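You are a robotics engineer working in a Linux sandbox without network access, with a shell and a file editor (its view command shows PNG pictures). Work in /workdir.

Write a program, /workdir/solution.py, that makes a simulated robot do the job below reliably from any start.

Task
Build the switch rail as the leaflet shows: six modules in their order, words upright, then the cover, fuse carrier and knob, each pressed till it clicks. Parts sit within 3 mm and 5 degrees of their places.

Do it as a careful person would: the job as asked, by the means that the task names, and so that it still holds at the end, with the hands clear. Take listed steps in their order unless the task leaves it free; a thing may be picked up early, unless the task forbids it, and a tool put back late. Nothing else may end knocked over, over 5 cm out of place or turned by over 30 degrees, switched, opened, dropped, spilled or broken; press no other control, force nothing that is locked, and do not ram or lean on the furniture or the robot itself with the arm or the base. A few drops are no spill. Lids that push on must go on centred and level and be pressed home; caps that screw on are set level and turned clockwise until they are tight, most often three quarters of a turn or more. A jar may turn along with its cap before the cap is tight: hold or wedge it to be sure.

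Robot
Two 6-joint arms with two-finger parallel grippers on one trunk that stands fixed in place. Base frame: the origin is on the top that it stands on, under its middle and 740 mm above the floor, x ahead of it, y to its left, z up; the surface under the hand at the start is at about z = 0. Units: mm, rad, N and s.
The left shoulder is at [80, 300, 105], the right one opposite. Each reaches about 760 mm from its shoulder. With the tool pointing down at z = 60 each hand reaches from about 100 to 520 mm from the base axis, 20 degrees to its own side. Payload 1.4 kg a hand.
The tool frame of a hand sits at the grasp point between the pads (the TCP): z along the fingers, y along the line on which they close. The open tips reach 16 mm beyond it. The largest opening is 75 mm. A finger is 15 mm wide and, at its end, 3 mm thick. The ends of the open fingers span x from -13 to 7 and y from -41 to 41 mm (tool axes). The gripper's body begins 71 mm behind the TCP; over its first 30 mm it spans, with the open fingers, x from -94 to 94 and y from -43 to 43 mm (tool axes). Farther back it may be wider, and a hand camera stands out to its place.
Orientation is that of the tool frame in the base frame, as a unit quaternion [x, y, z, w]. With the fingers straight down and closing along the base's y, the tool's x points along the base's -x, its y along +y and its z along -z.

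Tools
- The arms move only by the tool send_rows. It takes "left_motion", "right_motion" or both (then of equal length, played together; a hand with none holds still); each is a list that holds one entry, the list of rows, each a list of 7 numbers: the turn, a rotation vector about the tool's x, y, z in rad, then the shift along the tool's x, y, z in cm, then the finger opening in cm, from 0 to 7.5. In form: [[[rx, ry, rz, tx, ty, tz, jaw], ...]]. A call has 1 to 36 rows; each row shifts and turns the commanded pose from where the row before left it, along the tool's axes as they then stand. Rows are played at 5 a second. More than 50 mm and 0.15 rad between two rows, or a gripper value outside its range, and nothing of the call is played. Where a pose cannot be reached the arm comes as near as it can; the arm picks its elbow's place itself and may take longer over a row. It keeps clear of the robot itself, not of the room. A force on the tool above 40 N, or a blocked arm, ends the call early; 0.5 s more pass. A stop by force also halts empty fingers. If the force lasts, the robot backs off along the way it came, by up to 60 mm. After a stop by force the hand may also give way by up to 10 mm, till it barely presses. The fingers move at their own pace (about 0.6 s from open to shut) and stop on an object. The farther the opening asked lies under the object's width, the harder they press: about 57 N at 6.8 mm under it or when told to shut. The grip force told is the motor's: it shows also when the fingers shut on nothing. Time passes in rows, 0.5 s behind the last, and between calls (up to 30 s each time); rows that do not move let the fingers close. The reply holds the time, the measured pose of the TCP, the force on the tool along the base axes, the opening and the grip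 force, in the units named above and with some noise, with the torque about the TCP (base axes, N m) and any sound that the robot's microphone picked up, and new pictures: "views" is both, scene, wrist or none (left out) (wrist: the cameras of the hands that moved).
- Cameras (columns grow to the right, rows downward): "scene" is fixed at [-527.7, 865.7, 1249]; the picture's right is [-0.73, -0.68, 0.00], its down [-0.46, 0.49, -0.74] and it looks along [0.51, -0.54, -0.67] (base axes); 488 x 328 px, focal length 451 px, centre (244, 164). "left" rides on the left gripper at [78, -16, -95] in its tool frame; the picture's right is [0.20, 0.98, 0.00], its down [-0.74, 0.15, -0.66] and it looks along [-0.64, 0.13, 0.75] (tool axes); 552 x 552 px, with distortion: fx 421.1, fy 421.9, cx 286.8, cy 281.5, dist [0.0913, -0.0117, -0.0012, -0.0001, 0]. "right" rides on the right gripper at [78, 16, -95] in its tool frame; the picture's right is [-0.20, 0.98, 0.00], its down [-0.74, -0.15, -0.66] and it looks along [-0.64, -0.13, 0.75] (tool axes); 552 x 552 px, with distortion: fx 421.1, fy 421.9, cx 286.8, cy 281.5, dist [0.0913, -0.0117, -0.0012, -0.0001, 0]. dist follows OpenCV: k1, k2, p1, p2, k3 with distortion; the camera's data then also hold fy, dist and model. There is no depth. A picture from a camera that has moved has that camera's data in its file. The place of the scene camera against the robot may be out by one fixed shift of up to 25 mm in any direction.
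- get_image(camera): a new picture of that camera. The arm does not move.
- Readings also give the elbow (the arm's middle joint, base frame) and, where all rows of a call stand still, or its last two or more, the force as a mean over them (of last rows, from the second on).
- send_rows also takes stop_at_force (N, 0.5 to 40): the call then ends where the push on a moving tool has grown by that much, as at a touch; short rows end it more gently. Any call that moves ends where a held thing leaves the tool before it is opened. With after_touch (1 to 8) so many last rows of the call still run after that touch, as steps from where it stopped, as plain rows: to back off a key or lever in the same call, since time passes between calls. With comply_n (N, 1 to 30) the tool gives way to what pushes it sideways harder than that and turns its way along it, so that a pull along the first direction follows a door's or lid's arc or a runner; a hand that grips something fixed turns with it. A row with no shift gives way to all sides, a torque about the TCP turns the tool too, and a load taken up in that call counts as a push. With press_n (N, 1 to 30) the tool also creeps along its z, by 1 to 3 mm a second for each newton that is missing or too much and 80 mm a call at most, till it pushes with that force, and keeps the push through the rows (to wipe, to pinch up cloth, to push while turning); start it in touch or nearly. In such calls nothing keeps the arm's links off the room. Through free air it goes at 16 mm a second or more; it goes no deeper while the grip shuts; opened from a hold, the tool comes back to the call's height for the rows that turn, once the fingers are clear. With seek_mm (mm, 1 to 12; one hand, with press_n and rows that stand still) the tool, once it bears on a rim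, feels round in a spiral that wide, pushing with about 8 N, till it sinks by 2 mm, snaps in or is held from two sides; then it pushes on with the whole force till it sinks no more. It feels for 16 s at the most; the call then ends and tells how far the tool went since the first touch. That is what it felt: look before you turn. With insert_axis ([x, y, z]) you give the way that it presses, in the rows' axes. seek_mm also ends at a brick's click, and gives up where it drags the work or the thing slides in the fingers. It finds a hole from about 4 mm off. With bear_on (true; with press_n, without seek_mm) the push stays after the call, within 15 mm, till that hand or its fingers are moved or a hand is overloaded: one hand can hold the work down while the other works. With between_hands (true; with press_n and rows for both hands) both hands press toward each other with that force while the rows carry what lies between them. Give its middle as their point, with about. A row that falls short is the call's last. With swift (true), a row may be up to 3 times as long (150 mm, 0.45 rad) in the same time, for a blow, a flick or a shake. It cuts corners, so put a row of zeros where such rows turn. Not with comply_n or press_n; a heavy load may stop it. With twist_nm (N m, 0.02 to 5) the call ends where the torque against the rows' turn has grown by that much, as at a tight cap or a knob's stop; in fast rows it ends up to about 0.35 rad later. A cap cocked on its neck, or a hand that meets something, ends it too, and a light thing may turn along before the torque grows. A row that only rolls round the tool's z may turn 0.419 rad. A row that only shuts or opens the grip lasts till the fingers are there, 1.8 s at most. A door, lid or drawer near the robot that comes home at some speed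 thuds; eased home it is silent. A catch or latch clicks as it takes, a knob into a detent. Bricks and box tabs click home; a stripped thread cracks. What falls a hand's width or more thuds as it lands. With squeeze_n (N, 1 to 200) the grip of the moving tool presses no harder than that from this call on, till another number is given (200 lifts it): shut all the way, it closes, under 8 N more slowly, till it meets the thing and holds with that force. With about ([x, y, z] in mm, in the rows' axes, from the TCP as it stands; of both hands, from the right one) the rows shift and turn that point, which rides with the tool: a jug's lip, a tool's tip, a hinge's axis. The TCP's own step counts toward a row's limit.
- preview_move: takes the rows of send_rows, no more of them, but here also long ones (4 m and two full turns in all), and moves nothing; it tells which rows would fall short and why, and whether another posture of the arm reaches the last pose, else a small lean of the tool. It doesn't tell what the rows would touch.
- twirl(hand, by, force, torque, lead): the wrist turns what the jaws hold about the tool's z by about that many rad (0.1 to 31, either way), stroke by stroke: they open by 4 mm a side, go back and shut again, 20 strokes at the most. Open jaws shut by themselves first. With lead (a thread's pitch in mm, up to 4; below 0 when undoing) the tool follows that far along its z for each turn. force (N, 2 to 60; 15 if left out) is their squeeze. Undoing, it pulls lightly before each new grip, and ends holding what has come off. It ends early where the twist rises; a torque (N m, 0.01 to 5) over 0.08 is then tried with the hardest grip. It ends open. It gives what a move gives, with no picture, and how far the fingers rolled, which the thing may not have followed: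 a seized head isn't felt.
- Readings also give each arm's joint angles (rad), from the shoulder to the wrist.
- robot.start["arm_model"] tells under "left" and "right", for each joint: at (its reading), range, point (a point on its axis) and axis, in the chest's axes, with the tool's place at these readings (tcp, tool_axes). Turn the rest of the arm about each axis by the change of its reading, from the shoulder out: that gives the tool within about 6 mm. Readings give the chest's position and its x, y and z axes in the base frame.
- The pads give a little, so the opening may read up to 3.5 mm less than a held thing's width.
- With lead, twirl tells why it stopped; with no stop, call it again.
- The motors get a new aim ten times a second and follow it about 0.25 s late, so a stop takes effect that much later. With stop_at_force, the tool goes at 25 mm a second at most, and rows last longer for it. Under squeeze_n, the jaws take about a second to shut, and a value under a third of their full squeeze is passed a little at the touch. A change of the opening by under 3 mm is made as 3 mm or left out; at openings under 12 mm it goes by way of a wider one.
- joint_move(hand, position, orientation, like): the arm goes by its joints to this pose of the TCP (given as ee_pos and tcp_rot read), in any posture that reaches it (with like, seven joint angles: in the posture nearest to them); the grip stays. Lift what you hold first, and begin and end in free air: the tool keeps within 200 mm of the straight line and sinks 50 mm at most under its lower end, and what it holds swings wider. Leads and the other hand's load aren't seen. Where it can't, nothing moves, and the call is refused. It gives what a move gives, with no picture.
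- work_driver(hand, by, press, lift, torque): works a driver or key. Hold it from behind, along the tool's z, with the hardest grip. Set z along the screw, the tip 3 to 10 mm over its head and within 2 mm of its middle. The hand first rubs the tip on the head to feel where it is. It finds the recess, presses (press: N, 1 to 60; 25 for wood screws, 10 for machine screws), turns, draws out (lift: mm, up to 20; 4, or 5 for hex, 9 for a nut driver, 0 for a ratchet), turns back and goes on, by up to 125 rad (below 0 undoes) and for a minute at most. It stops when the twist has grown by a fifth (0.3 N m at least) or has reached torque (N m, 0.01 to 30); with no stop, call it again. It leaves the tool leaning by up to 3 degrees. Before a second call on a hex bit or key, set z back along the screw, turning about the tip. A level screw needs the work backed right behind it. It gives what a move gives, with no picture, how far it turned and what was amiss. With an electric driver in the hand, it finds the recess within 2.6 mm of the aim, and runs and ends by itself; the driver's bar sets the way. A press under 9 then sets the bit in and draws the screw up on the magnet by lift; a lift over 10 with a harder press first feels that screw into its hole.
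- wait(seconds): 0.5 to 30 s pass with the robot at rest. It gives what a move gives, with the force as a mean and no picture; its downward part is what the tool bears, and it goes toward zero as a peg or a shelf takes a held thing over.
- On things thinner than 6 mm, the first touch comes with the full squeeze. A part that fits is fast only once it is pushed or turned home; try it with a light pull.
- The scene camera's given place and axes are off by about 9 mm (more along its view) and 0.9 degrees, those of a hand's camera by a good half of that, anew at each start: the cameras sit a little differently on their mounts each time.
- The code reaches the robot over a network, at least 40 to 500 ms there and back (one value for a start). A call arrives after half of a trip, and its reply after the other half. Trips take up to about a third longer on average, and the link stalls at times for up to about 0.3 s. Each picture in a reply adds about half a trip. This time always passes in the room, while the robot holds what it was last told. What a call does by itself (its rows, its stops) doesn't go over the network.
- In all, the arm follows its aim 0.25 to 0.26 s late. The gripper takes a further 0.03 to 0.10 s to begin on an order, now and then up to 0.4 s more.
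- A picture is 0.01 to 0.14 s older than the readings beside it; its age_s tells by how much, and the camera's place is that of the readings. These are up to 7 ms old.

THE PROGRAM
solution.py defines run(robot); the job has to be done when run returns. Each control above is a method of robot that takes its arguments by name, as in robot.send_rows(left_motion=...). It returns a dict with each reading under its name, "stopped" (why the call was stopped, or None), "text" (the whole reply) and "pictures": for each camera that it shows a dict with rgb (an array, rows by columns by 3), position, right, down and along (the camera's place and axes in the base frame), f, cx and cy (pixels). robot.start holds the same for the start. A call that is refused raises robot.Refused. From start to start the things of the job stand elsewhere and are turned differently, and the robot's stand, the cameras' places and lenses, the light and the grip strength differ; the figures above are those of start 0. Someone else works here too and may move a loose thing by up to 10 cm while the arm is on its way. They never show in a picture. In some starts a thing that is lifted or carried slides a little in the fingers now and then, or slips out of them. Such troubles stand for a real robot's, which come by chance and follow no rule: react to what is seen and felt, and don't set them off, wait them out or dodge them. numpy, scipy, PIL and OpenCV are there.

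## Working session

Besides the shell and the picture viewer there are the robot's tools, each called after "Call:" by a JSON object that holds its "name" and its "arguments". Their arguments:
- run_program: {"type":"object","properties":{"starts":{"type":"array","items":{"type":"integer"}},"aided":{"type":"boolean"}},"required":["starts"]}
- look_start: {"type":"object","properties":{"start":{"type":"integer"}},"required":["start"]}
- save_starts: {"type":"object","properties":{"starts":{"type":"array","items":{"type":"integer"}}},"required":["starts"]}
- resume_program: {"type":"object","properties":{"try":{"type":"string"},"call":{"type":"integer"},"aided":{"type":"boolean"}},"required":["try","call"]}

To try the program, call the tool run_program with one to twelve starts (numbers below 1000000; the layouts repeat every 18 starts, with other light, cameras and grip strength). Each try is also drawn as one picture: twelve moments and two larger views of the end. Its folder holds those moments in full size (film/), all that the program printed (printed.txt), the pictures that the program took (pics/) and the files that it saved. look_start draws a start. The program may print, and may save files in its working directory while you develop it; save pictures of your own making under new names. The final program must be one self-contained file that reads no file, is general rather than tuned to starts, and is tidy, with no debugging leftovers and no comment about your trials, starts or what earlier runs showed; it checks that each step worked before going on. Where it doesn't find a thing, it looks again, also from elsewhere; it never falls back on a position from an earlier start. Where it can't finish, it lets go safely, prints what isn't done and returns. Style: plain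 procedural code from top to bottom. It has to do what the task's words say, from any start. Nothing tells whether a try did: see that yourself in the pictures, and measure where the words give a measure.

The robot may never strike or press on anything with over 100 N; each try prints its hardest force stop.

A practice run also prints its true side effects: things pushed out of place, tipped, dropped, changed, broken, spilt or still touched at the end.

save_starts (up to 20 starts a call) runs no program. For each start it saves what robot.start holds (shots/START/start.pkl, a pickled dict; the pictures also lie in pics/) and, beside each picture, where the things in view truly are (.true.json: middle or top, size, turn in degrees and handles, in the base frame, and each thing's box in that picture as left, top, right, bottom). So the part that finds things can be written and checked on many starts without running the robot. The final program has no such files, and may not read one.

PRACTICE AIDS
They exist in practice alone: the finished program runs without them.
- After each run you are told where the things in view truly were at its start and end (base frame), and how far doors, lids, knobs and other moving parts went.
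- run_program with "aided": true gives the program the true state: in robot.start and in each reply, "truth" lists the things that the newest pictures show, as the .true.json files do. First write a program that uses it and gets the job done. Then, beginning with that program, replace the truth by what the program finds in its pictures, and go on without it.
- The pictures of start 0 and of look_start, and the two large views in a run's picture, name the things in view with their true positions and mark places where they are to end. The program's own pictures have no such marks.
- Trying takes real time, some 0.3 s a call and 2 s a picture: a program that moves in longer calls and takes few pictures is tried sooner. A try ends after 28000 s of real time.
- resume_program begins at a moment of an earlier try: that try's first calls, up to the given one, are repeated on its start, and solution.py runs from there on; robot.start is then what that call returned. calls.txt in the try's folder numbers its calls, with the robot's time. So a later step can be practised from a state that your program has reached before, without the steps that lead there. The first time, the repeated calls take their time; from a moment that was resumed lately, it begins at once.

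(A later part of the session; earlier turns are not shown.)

View /workdir/dev/v/ov0.png

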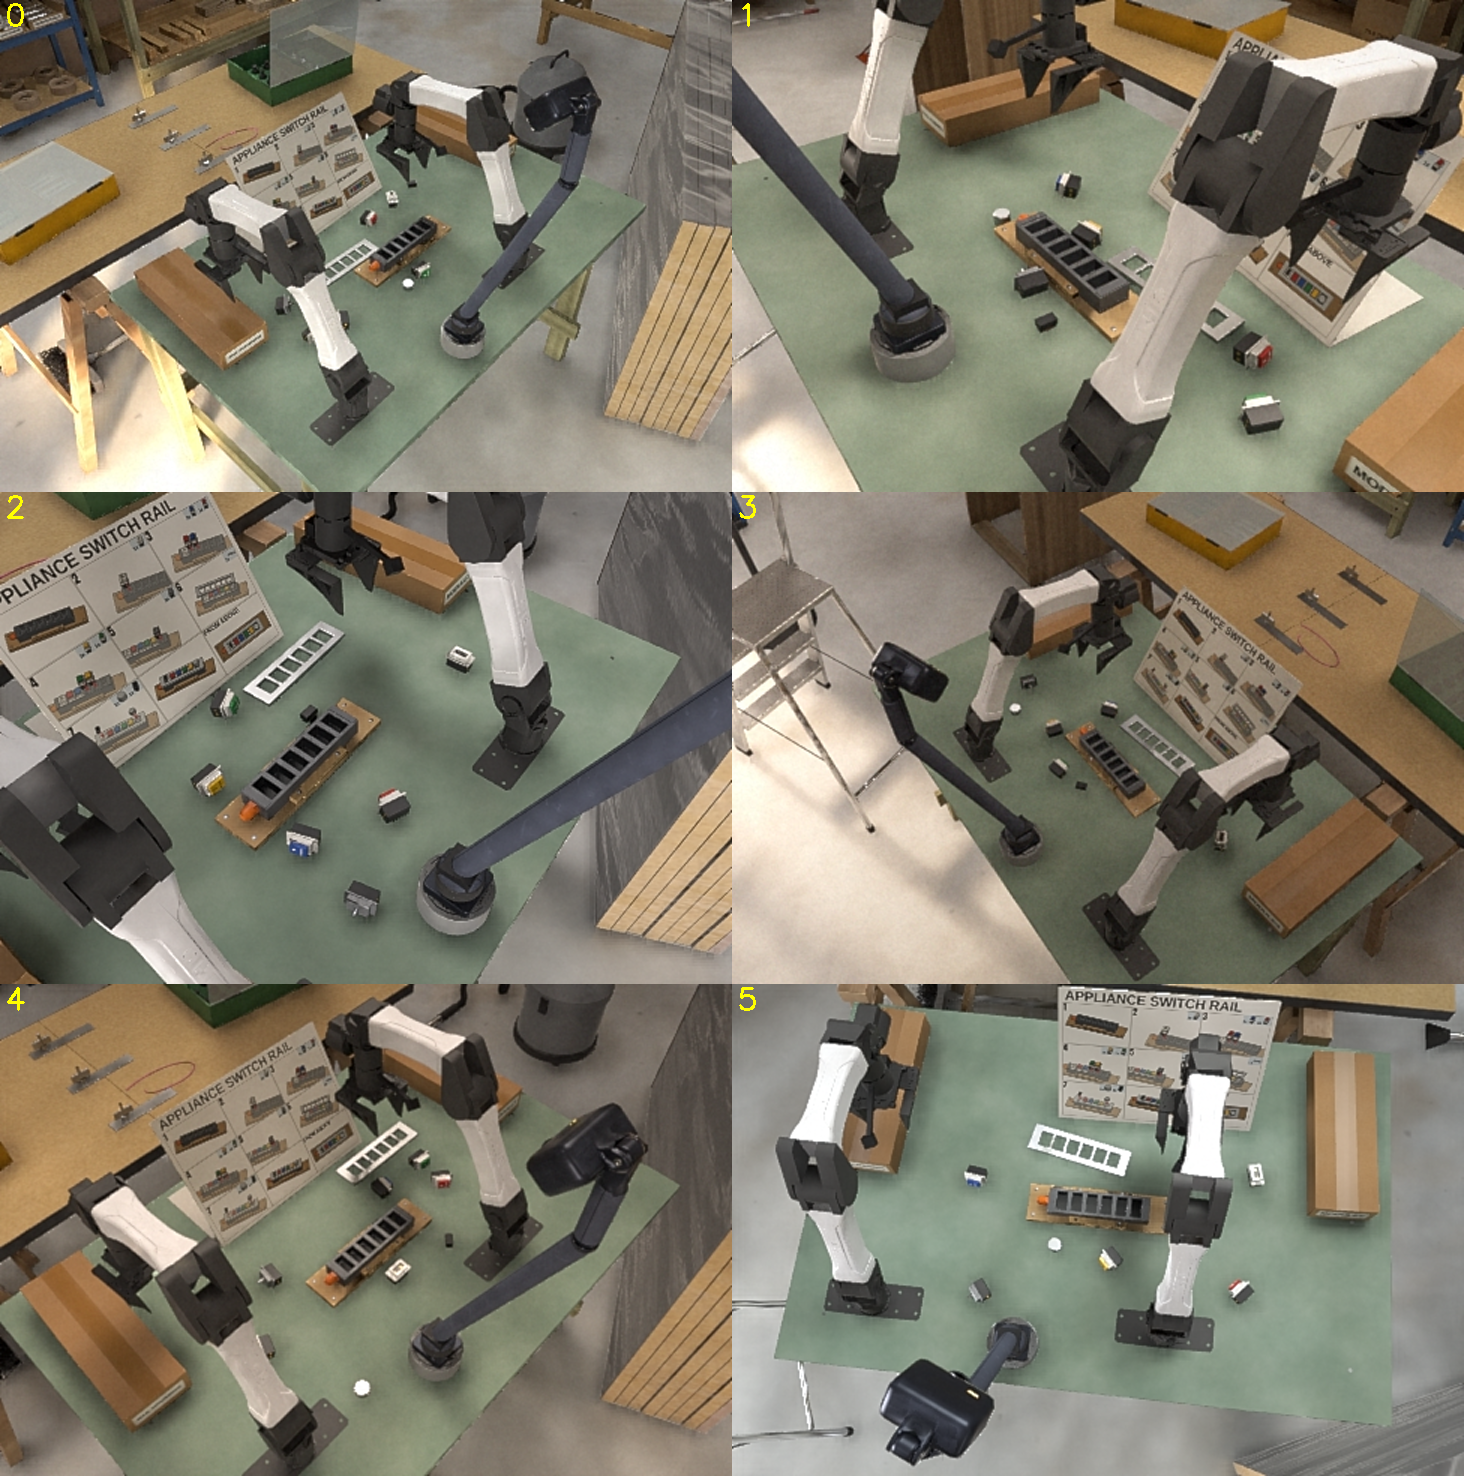

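```bash
cd /workdir; cat > dev/kin.py <<'E'
import numpy as np, pickle
from scipy.spatial.transform import Rotation as Rot
def rv(v): return Rot.from_rotvec(v).as_matrix()
def T(R=np.eye(3),p=(0,0,0)):
    M=np.eye(4); M[:3,:3]=R; M[:3,3]=p; return M
DOWN=np.diag([-1.,1,-1])
def down(yaw=0,pitch=0):
    return rv([0,0,yaw])@rv([0,-pitch,0])@DOWN
class Arm:
    def __init__(s,start,h):
        m=start['arm_model'][h]; k=[0,1,3,4,5,6]
        s.q0=np.array(m['at'])[k]; s.rng=np.array(m['range'])[k]
        c=np.array(start['chest position'])
        s.pt=np.array(m['point'])[k]+c; s.ax=np.array(m['axis'])[k]; s.ax/=np.linalg.norm(s.ax,axis=1)[:,None]
        s.T0=T(Rot.from_matrix(np.array(m['tool_axes']).T).as_matrix(),np.array(m['tcp'])+c)
    def fk(s,q,jac=False):
        M=np.eye(4); ax=[];pt=[]
        for i in range(6):
            ax.append(M[:3,:3]@s.ax[i]); pt.append(M[:3,:3]@s.pt[i]+M[:3,3])
            R=rv(s.ax[i]*(q[i]-s.q0[i])); M=M@T(R,s.pt[i]-R@s.pt[i])
        M=M@s.T0
        if not jac: return M
        ax=np.array(ax);pt=np.array(pt)
        return M,np.vstack([np.cross(ax,M[:3,3]-pt).T,ax.T]),pt
    def ik(s,G,q=None):
        q=(s.q0 if q is None else np.array(q)).copy()
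        for i in range(60):
            M,J,_=s.fk(q,True)
            e=np.r_[(G[:3,3]-M[:3,3])/300,Rot.from_matrix(G[:3,:3]@M[:3,:3].T).as_rotvec()]
            if np.linalg.norm(e)<1e-4: break
            J[:3]/=300
            d=np.linalg.solve(J.T@J+1e-3*np.eye(6),J.T@e)
            d*=min(1,0.4/np.abs(d).max())
            q=np.clip(q+d,s.rng[:,0],s.rng[:,1])
        return q,np.linalg.norm(e)*300
if __name__=='__main__':
    st=pickle.load(open('/workdir/shots/0/start.pkl','rb'))
    a=Arm(st,'right')
    np.set_printoptions(precision=2,suppress=True,linewidth=200)
    for pitch in [0,20,45,70,90,-20,-45]:
        print('pitch',pitch)
        for z in [250,200,150,100,50,15]:
            s=''
            for r in range(60,720,20):
                q,e=a.ik(T(down(0,np.radians(pitch)),(60+r,-300,z)))
                s+='#' if e<1 else '.'
            print('%4d'%z,s)
E
python3 dev/kin.py
cat > solution.py <<'E'
import numpy as np, os, sys, pickle
from scipy.spatial.transform import Rotation as Rot
def rv(v): return Rot.from_rotvec(v).as_matrix()
DOWN=np.diag([-1.,1,-1])
def down(yaw=0,pitch=0):
    return rv([0,0,yaw])@rv([0,-pitch,0])@DOWN
def run(robot):
    print(os.getcwd(), os.listdir('.'), sys.path, os.cpu_count())
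    print(robot.start.keys())
    print(robot.start.get('truth'))
    log=[]
    def go(h,p,yaw,pitch):
        r=robot.joint_move(hand=h,position=list(p),orientation=list(Rot.from_matrix(down(np.radians(yaw),np.radians(pitch))).as_quat()))
        print(r['text'])
        r=robot.get_image(camera=h)
        print(r['text'])
        log.append(r)
    go('right',(330,-200,220),20,35)
    go('right',(400,-40,200),0,35)
    go('right',(480,-160,190),0,35)
    go('right',(480,-40,190),0,35)
    go('right',(480,80,190),0,35)
    go('right',(460,80,110),0,30)
    go('right',(460,-40,110),0,30)
    go('right',(460,-160,110),0,30)
    go('right',(330,-60,140),20,0)
    go('right',(260,-60,140),20,-10)
    pickle.dump(log,open('log.pkl','wb'))
E
```

```text
pitch 0
 250 .................................
 200 .................................
 150 ..#############..................
 100 ##################...............
  50 ####################.............
  15 #####################............
pitch 20
 250 .......########..................
 200 ...#################.............
 150 ######################...........
 100 ########################.........
  50 #########################........
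  15 #########################........
pitch 45
 250 .########################........
 200 ###########################......
 150 ############################.....
 100 .############################....
  50 ...###########################...
  15 ....###########################..
pitch 70
 250 ###############################..
 200 ...#############################.
 150 ......###########################
 100 .......##########################
  50 ...........######################
  15 .............####################
pitch 90
 250 ......###########################
 200 ........#########################
 150 .........########################
 100 ..............###################
  50 ....................#############
  15 .......................##########
pitch -20
 250 .................................
 200 .................................
 150 .................................
 100 ##########.......................
  50 ##############...................
  15 ###############..................
pitch -45
 250 .................................
 200 .................................
 150 .................................
 100 .................................
  50 ######...........................
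  15 ########.........................
```

Call:
{"name": "run_program", "arguments": {"starts": [2], "aided": true}}

```text
start 2: the program crashed; ended at 9 s after 9 calls; force stops 0; side effects: none; picture: runs/003_start2/film.png
truly, at the start (base frame, mm): white fuse module middle [230.0, -385.0, 17.0], turned 93.0 degrees; red oven module middle [149.0, -65.0, 14.0], turned 157.0 degrees; blue fridge module middle [214.0, 60.0, 14.0], turned -71.0 degrees; green washer module middle [484.0, -57.0, 14.0], turned 26.0 degrees; yellow hood module middle [392.0, 68.0, 14.0], turned -2.0 degrees; grey dimmer module middle [93.0, 85.0, 14.0], turned -77.0 degrees; switch rail cover middle [464.0, -212.0, 4.0], turned -88.0 degrees; black fuse carrier middle [362.0, -127.0, 10.0], turned 0.0 degrees; dimmer knob middle [392.0, 209.0, 9.0], turned -66.0 degrees; rail housing carton middle [515.0, 460.0, 30.0], turned -92.0 degrees; rail module carton middle [515.0, -540.0, 30.0], turned -88.0 degrees; switch rail leaflet middle [624.0, -40.0, 133.0], turned -90.0 degrees
truly, at the end (base frame, mm): white fuse module middle [230.0, -385.0, 17.0], turned 93.0 degrees; red oven module middle [149.0, -65.0, 14.0], turned 157.0 degrees; blue fridge module middle [214.0, 60.0, 14.0], turned -71.0 degrees; green washer module middle [484.0, -57.0, 14.0], turned 26.0 degrees; yellow hood module middle [392.0, 68.0, 14.0], turned -2.0 degrees; grey dimmer module middle [93.0, 85.0, 14.0], turned -77.0 degrees; switch rail cover middle [464.0, -212.0, 4.0], turned -88.0 degrees; black fuse carrier middle [362.0, -127.0, 10.0], turned 0.0 degrees; dimmer knob middle [392.0, 209.0, 9.0], turned -66.0 degrees; switch rail leaflet middle [624.0, -40.0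, 133.0], turned -90.0 degrees; rail housing carton middle [515.0, 460.0, 30.0], turned -92.0 degrees
ht_wrist_force: [1.6, 0.7, 0.1]
right_moment: [0.04, 0.01, -0.02]
right_grip_width: 75.0
right_grip_force: 0.2
right_joint angles: [0.745, 0.333, 0.0, 1.183, 1.147, 1.965, 0.642]
right_elbow: [137.8, -228.0, 353.9]
chest position: [-0.0, -0.0, 104.8]
chest axes: [[1.0, 0.0001, 0.0], [-0.0001, 1.0, 0.0], [0.0, 0.0, 1.0]]
taken
t: 5.8
left_ee_pos: [398.6, 297.1, 131.8]
left_tcp_rot: [-0.002, 1.0, -0.003, 0.002]
left_wrist_force: [-0.4, -0.1, 0.1]
left_moment: [0.03, 0.0, 0.01]
left_grip_width: 75.0
left_grip_force: 0.0
left_joint angles: [0.005, 0.435, 0.0, 1.267, 1.436, 1.566, 0.009]
left_elbow: [190.9, 299.1, 345.0]
right_ee_pos: [479.8, -160.2, 188.5]
right_tcp_rot: [0.002, 0.955, -0.002, 0.297]
right_wrist_force: [-0.6, 0.6, -0.4]
right_moment: [-0.01, 0.0, -0.03]
right_grip_width: 75.0
right_grip_force: 0.0
right_joint angles: [0.37, 0.318, 0.0, 1.265, 0.99, 1.782, 0.312]
right_elbow: [155.7, -263.0, 356.2]
chest position: [-0.0, -0.0, 104.8]
chest axes: [[1.0, 0.0, 0.0], [0.0, 1.0, 0.0], [0.0, 0.0, 1.0]]
taken
t: 8.0
left_ee_pos: [398.6, 297.4, 131.8]
left_tcp_rot: [-0.003, 1.0, -0.003, 0.002]
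left_wrist_force: [-0.1, -0.8, -0.7]
left_moment: [-0.02, 0.04, 0.03]
left_grip_width: 75.0
left_grip_force: 0.0
left_joint angles: [0.003, 0.435, 0.0, 1.267, 1.436, 1.566, 0.009]
left_elbow: [190.9, 299.1, 345.0]
right_ee_pos: [480.3, -39.6, 191.0]
right_tcp_rot: [-0.001, 0.954, 0.004, 0.3]
right_wrist_force: [-1.5, -1.5, -1.1]
right_moment: [0.0, -0.01, 0.02]
right_grip_width: 75.0
right_grip_force: 0.0
right_joint angles: [0.621, 0.628, 0.0, 0.784, 1.21, 1.904, 0.531]
right_elbow: [202.1, -198.0, 319.1]
chest position: [-0.0, -0.0, 104.8]
chest axes: [[1.0, 0.0, 0.0], [0.0, 1.0, 0.0], [0.0, 0.0, 1.0]]
taken
Traceback (most recent call last):
  File "solution.py", line 22, in run
    go('right',(480,80,190),0,35)
    ~~^^^^^^^^^^^^^^^^^^^^^^^^^^^
  File "solution.py", line 13, in go
    r=robot.joint_move(hand=h,position=list(p),orientation=list(Rot.from_matrix(down(np.radians(yaw),np.radians(pitch))).as_quat()))
Refused: it found no way there; nothing moved
```

```bash
cd /workdir; ls -R runs/003_start2; head -c 5000 runs/003_start2/printed.txt; cat runs/003_start2/calls.txt
```

```text
runs/003_start2:
calls.txt
film
film.png
pics
printed.txt
solution.py

runs/003_start2/film:
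00_0s.png
01_0s.png
02_0s.png
03_6s.png
04_6s.png
05_6s.png
06_6s.png
07_6s.png
08_6s.png
09_9s.png
10_9s.png
11_9s.png

runs/003_start2/pics:
000_left.json
000_left.png
000_right.json
000_right.png
000_scene.json
000_scene.png
002_right.json
002_right.png
004_right.json
004_right.png
007_right.json
007_right.png
009_right.json
009_right.png
dict_keys(['stopped', 'text', 't', 'left_ee_pos', 'left_tcp_rot', 'left_wrist_force', 'left_moment', 'left_grip_width', 'left_grip_force', 'left_joint angles', 'left_elbow', 'right_ee_pos', 'right_tcp_rot', 'right_wrist_force', 'right_moment', 'right_grip_width', 'right_grip_force', 'right_joint angles', 'right_elbow', 'chest position', 'chest axes', 'truth', 'pictures', 'arm_model'])
[{'name': 'white fuse module', 'centre': [230.0, -385.0, 17.0], 'size': [28.0, 46.0, 33.0], 'yaw': 93.0, 'tilt': 0, 'foot_top_z': [0.0, 33.0]}, {'name': 'red oven module', 'centre': [149.0, -65.0, 14.0], 'size': [28.0, 46.0, 39.0], 'yaw': 157.0, 'tilt': 82, 'foot_top_z': [-3.0, 30.0]}, {'name': 'blue fridge module', 'centre': [214.0, 60.0, 14.0], 'size': [28.0, 46.0, 39.0], 'yaw': -71.0, 'tilt': 82, 'foot_top_z': [-3.0, 30.0]}, {'name': 'green washer module', 'centre': [484.0, -57.0, 14.0], 'size': [28.0, 46.0, 39.0], 'yaw': 26.0, 'tilt': 82, 'foot_top_z': [-3.0, 30.0]}, {'name': 'yellow hood module', 'centre': [392.0, 68.0, 14.0], 'size': [28.0, 46.0, 39.0], 'yaw': -2.0, 'tilt': 82, 'foot_top_z': [-3.0, 30.0]}, {'name': 'grey dimmer module', 'centre': [93.0, 85.0, 14.0], 'size': [28.0, 46.0, 46.0], 'yaw': -77.0, 'tilt': 82, 'foot_top_z': [-3.0, 31.0]}, {'name': 'switch rail cover', 'centre': [464.0, -212.0, 4.0], 'size': [218.0, 58.0, 8.0], 'yaw': -88.0, 'tilt': 0, 'foot_top_z': [0.0, 8.0]}, {'name': 'black fuse carrier', 'centre': [362.0, -127.0, 10.0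], 'size': [16.0, 27.0, 19.0], 'yaw': 0.0, 'tilt': 0, 'foot_top_z': [0.0, 19.0]}, {'name': 'dimmer knob', 'centre': [392.0, 209.0, 9.0], 'size': [28.0, 28.0, 18.0], 'yaw': -66.0, 'tilt': 0, 'foot_top_z': [0.0, 18.0]}, {'name': 'rail housing carton', 'centre': [515.0, 460.0, 30.0], 'size': [130.0, 360.0, 60.0], 'yaw': -92.0, 'tilt': 0, 'foot_top_z': [0.0, 60.0]}, {'name': 'rail module carton', 'centre': [515.0, -540.0, 30.0], 'size': [130.0, 360.0, 60.0], 'yaw': -88.0, 'tilt': 0, 'foot_top_z': [0.0, 60.0]}, {'name': 'switch rail leaflet', 'centre': [624.0, -40.0, 133.0], 'size': [420.0, 193.0, 265.0], 'yaw': -90.0, 'tilt': 0, 'foot_top_z': [0.0, 265.0]}]
t: 1.5
left_ee_pos: [398.6, 297.2, 131.8]
left_tcp_rot: [-0.002, 1.0, -0.003, 0.002]
left_wrist_force: [0.4, 0.3, 0.3]
left_moment: [0.01, 0.0, -0.01]
left_grip_width: 75.0
left_grip_force: 0.1
left_joint angles: [0.003, 0.435, 0.0, 1.267, 1.436, 1.566, 0.009]
left_elbow: [190.9, 299.1, 345.0]
right_ee_pos: [329.6, -199.1, 219.7]
right_tcp_rot: [-0.167, 0.939, 0.055, 0.296]
right_wrist_force: [1.0, 0.4, 1.1]
right_moment: [0.02, -0.01, 0.01]
right_grip_width: 75.0
right_grip_force: 0.1
right_joint angles: [0.356, -0.278, 0.0, 1.754, 1.054, 1.567, 0.003]
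right_elbow: [11.0, -318.0, 359.1]
chest position: [-0.0, -0.0, 104.8]
chest axes: [[1.0, -0.0001, 0.0], [0.0001, 1.0, 0.0], [0.0, 0.0, 1.0]]
taken
t: 3.7
left_ee_pos: [398.5, 297.5, 131.8]
left_tcp_rot: [-0.003, 1.0, -0.003, 0.002]
left_wrist_force: [0.2, 0.2, 0.1]
left_moment: [0.0, 0.0, 0.04]
left_grip_width: 75.0
left_grip_force: 0.0
left_joint angles: [0.003, 0.435, 0.0, 1.267, 1.436, 1.566, 0.009]
left_elbow: [190.9, 299.9, 345.3]
right_ee_pos: [399.5, -39.9, 200.4]
right_tcp_rot: [-0.003, 0.954, 0.002, 0.3]
right_wrist_force: [1.6, 0.7, 0.1]
right_moment: [0.04, 0.01, -0.02]
right_grip_width: 75.0
right_grip_force: 0.2
right_joint angles: [0.745, 0.333, 0.0, 1.183, 1.147, 1.965, 0.642]
right_elbow: [137.8, -228.0, 353.9]
chest position: [-0.0, -0.0, 104.8]
chest axes: [[1.0, 0.0001, 0.0], [-0.0001, 1.0, 0.0], [0.0, 0.0, 1.0]]
taken
t: 5.8
left_ee_pos: [398.6, 297.1, 131.8]
left_tcp_rot: [-0.002, 1.0, -0.003, 0.002]
left_wrist_force: [-0.4, -0.1, 0.1]
left_moment: [0.03, 0.0, 0.01]
left_grip_width: 75.0
left_grip_force: 0.0
left_joint angles: [0.005, 0.435, 0.0, 1.267, 1.436, 1.566, 0.009]
left_elbow: [190.9, 299.1, 345.0]
right_ee_pos: [479.8, -160.2, 188.5]
right_tcp_rot: [0.002, 0.955, -0.002, 0.297]
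right_wrist_force: [-0.6, 0.6, -0.4]
right_moment: [-0.01, 0.0, -0.03]
right_grip_width: 75.0
right_grip_force: 0.0
right_joint angles: [0.37, 0.318, 0.0, 1.265, 0.99, 1.782, 0.312]
right_elbow: [155.7, -263.0, 356.2]
chest position: [-0.0, -0.0, 104.8]
chest axes: [[1.0, 0.0, 0.0], [0.0, 1.0, 0.0], [0.0, 0.0, 1.0]]
taken
t: 8.0
left_ee_pos: [398.6, 297.4, 131.8]
left_tcp_rot: [-0.003, 1.0, -0.003, 0.002]
left_wrist_force: [-0.1, -0.8, -0.7]
left_moment: [-0.02, 0.04, 0.03]
left_grip_width: 75.0
left_grip_force: 0.0
left_joint angles: [0.003, 0.435, 0.0, 1.267, 1.436, 1.566, 0.009]
left_elbow: [190.9, 299.1, 345.0]
righ1 1.5 s joint_move
2 1.9 s get_image
3 3.7 s joint_move
4 4.2 s get_image
5 5.8 s joint_move
6 6.3 s get_image
7 8.0 s joint_move
8 8.4 s get_image
```

View /workdir/runs/003_start2/film.png

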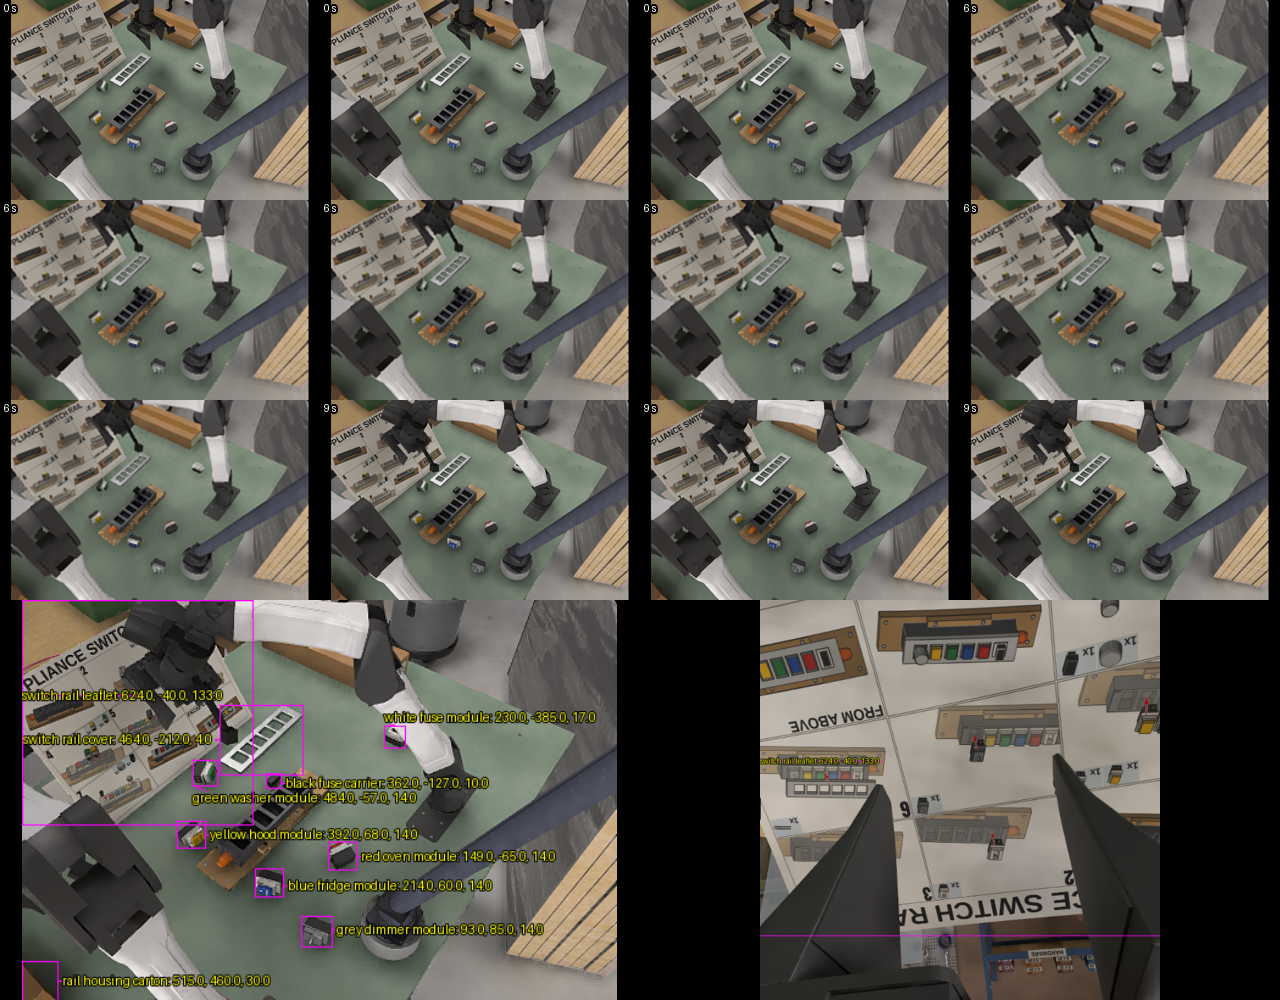

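```bash
cd /workdir; cat > solution.py <<'E'
import numpy as np, os, sys, pickle
sys.path.insert(0,'/workdir/dev')
from kin import *
def run(robot):
    log=[]
    def go(h,p,yaw,pitch,pic=True):
        try:
            r=robot.joint_move(hand=h,position=list(p),orientation=list(Rot.from_matrix(down(np.radians(yaw),np.radians(pitch))).as_quat()))
        except robot.Refused as e:
            print(p,e); return
        if pic:
            r=robot.get_image(camera=h)
            log.append(r)
    go('right',(440,-170,190),0,15)
    go('right',(520,-170,200),0,25)
    go('right',(510,-40,200),0,25)
    go('right',(480,-170,120),0,15)
    go('right',(480,-40,120),0,20)
    go('right',(450,-170,60),0,15)
    go('right',(450,-170,120),0,15,False)
    go('right',(330,-60,140),20,0)
    go('right',(300,-60,100),20,-10)
    go('right',(300,-300,140),0,0,False)
    go('left',(440,100,190),0,15)
    go('left',(520,100,200),0,25)
    go('left',(480,100,120),0,15)
    go('left',(450,100,60),0,15)
    go('left',(450,100,120),0,15,False)
    go('left',(330,60,90),0,0)
    go('left',(330,0,70),0,0)
    go('left',(240,80,70),0,0)
    pickle.dump(log,open('log.pkl','wb'))
E
```

```text
(no output)
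```

Call:
{"name": "run_program", "arguments": {"starts": [2], "aided": true}}

```text
start 2: the program ran to its end; ended at 32 s after 30 calls; force stops 0; side effects: none; picture: runs/004_start2/film.png
truly, at the start (base frame, mm): white fuse module middle [230.0, -385.0, 17.0], turned 93.0 degrees; red oven module middle [149.0, -65.0, 14.0], turned 157.0 degrees; blue fridge module middle [214.0, 60.0, 14.0], turned -71.0 degrees; green washer module middle [484.0, -57.0, 14.0], turned 26.0 degrees; yellow hood module middle [392.0, 68.0, 14.0], turned -2.0 degrees; grey dimmer module middle [93.0, 85.0, 14.0], turned -77.0 degrees; switch rail cover middle [464.0, -212.0, 4.0], turned -88.0 degrees; black fuse carrier middle [362.0, -127.0, 10.0], turned 0.0 degrees; dimmer knob middle [392.0, 209.0, 9.0], turned -66.0 degrees; rail housing carton middle [515.0, 460.0, 30.0], turned -92.0 degrees; rail module carton middle [515.0, -540.0, 30.0], turned -88.0 degrees; switch rail leaflet middle [624.0, -40.0, 133.0], turned -90.0 degrees
truly, at the end (base frame, mm): white fuse module middle [230.0, -385.0, 17.0], turned 93.0 degrees; red oven module middle [149.0, -65.0, 14.0], turned 157.0 degrees; blue fridge module middle [214.0, 60.0, 14.0], turned -71.0 degrees; yellow hood module middle [392.0, 68.0, 14.0], turned -2.0 degrees; grey dimmer module middle [93.0, 85.0, 14.0], turned -77.0 degrees; switch rail cover middle [464.0, -212.0, 4.0], turned -88.0 degrees; black fuse carrier middle [362.0, -127.0, 10.0], turned 0.0 degrees; dimmer knob middle [392.0, 209.0, 9.0], turned -66.0 degrees; rail module carton middle [515.0, -540.0, 30.0], turned -88.0 degrees; switch rail leaflet middle [624.0, -40.0, 133.0], turned -90.0 degrees
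(510, -40, 200) it found no way there; nothing moved
(440, 100, 190) it found no way there; nothing moved
(520, 100, 200) it found no way there; nothing moved
```

```bash
cd /workdir; cat > dev/mont.py <<'E'
import sys,cv2,numpy as np,glob,os
# usage: mont.py out cols scale files...
out,cols,sc=sys.argv[1],int(sys.argv[2]),float(sys.argv[3])
ims=[]
for f in sys.argv[4:]:
    im=cv2.imread(f)
    if 'left' in f or 'right' in f: im=im[::-1,::-1].copy()
    im=cv2.resize(im,None,fx=sc,fy=sc,interpolation=cv2.INTER_CUBIC if sc>1 else cv2.INTER_AREA)
    cv2.putText(im,os.path.basename(f)[:-4],(4,16),0,0.55,(0,255,255),1)
    ims.append(im)
H=max(i.shape[0] for i in ims);W=max(i.shape[1] for i in ims)
ims=[cv2.copyMakeBorder(i,0,H-i.shape[0],0,W-i.shape[1],0) for i in ims]
while len(ims)%cols: ims.append(ims[0]*0)
cv2.imwrite(out,np.vstack([np.hstack(ims[i:i+cols]) for i in range(0,len(ims),cols)]))
E
ls runs/004_start2/pics/*.png; f=($(ls runs/004_start2/pics/*.png | grep -v 000_)); python3 dev/mont.py dev/v/a.png 3 1 ${f[@]:0:5} ${f[@]:7:1}; python3 dev/mont.py dev/v/b.png 3 1 ${f[@]:5:2} ${f[@]:8:4}
```

```text
runs/004_start2/pics/000_left.png
runs/004_start2/pics/000_right.png
runs/004_start2/pics/000_scene.png
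runs/004_start2/pics/002_right.png
runs/004_start2/pics/004_right.png
runs/004_start2/pics/008_right.png
runs/004_start2/pics/010_right.png
runs/004_start2/pics/012_right.png
runs/004_start2/pics/016_right.png
runs/004_start2/pics/018_right.png
runs/004_start2/pics/024_left.png
runs/004_start2/pics/027_left.png
runs/004_start2/pics/030_left.png
runs/004_start2/pics/033_left.png
runs/004_start2/pics/035_left.png
```

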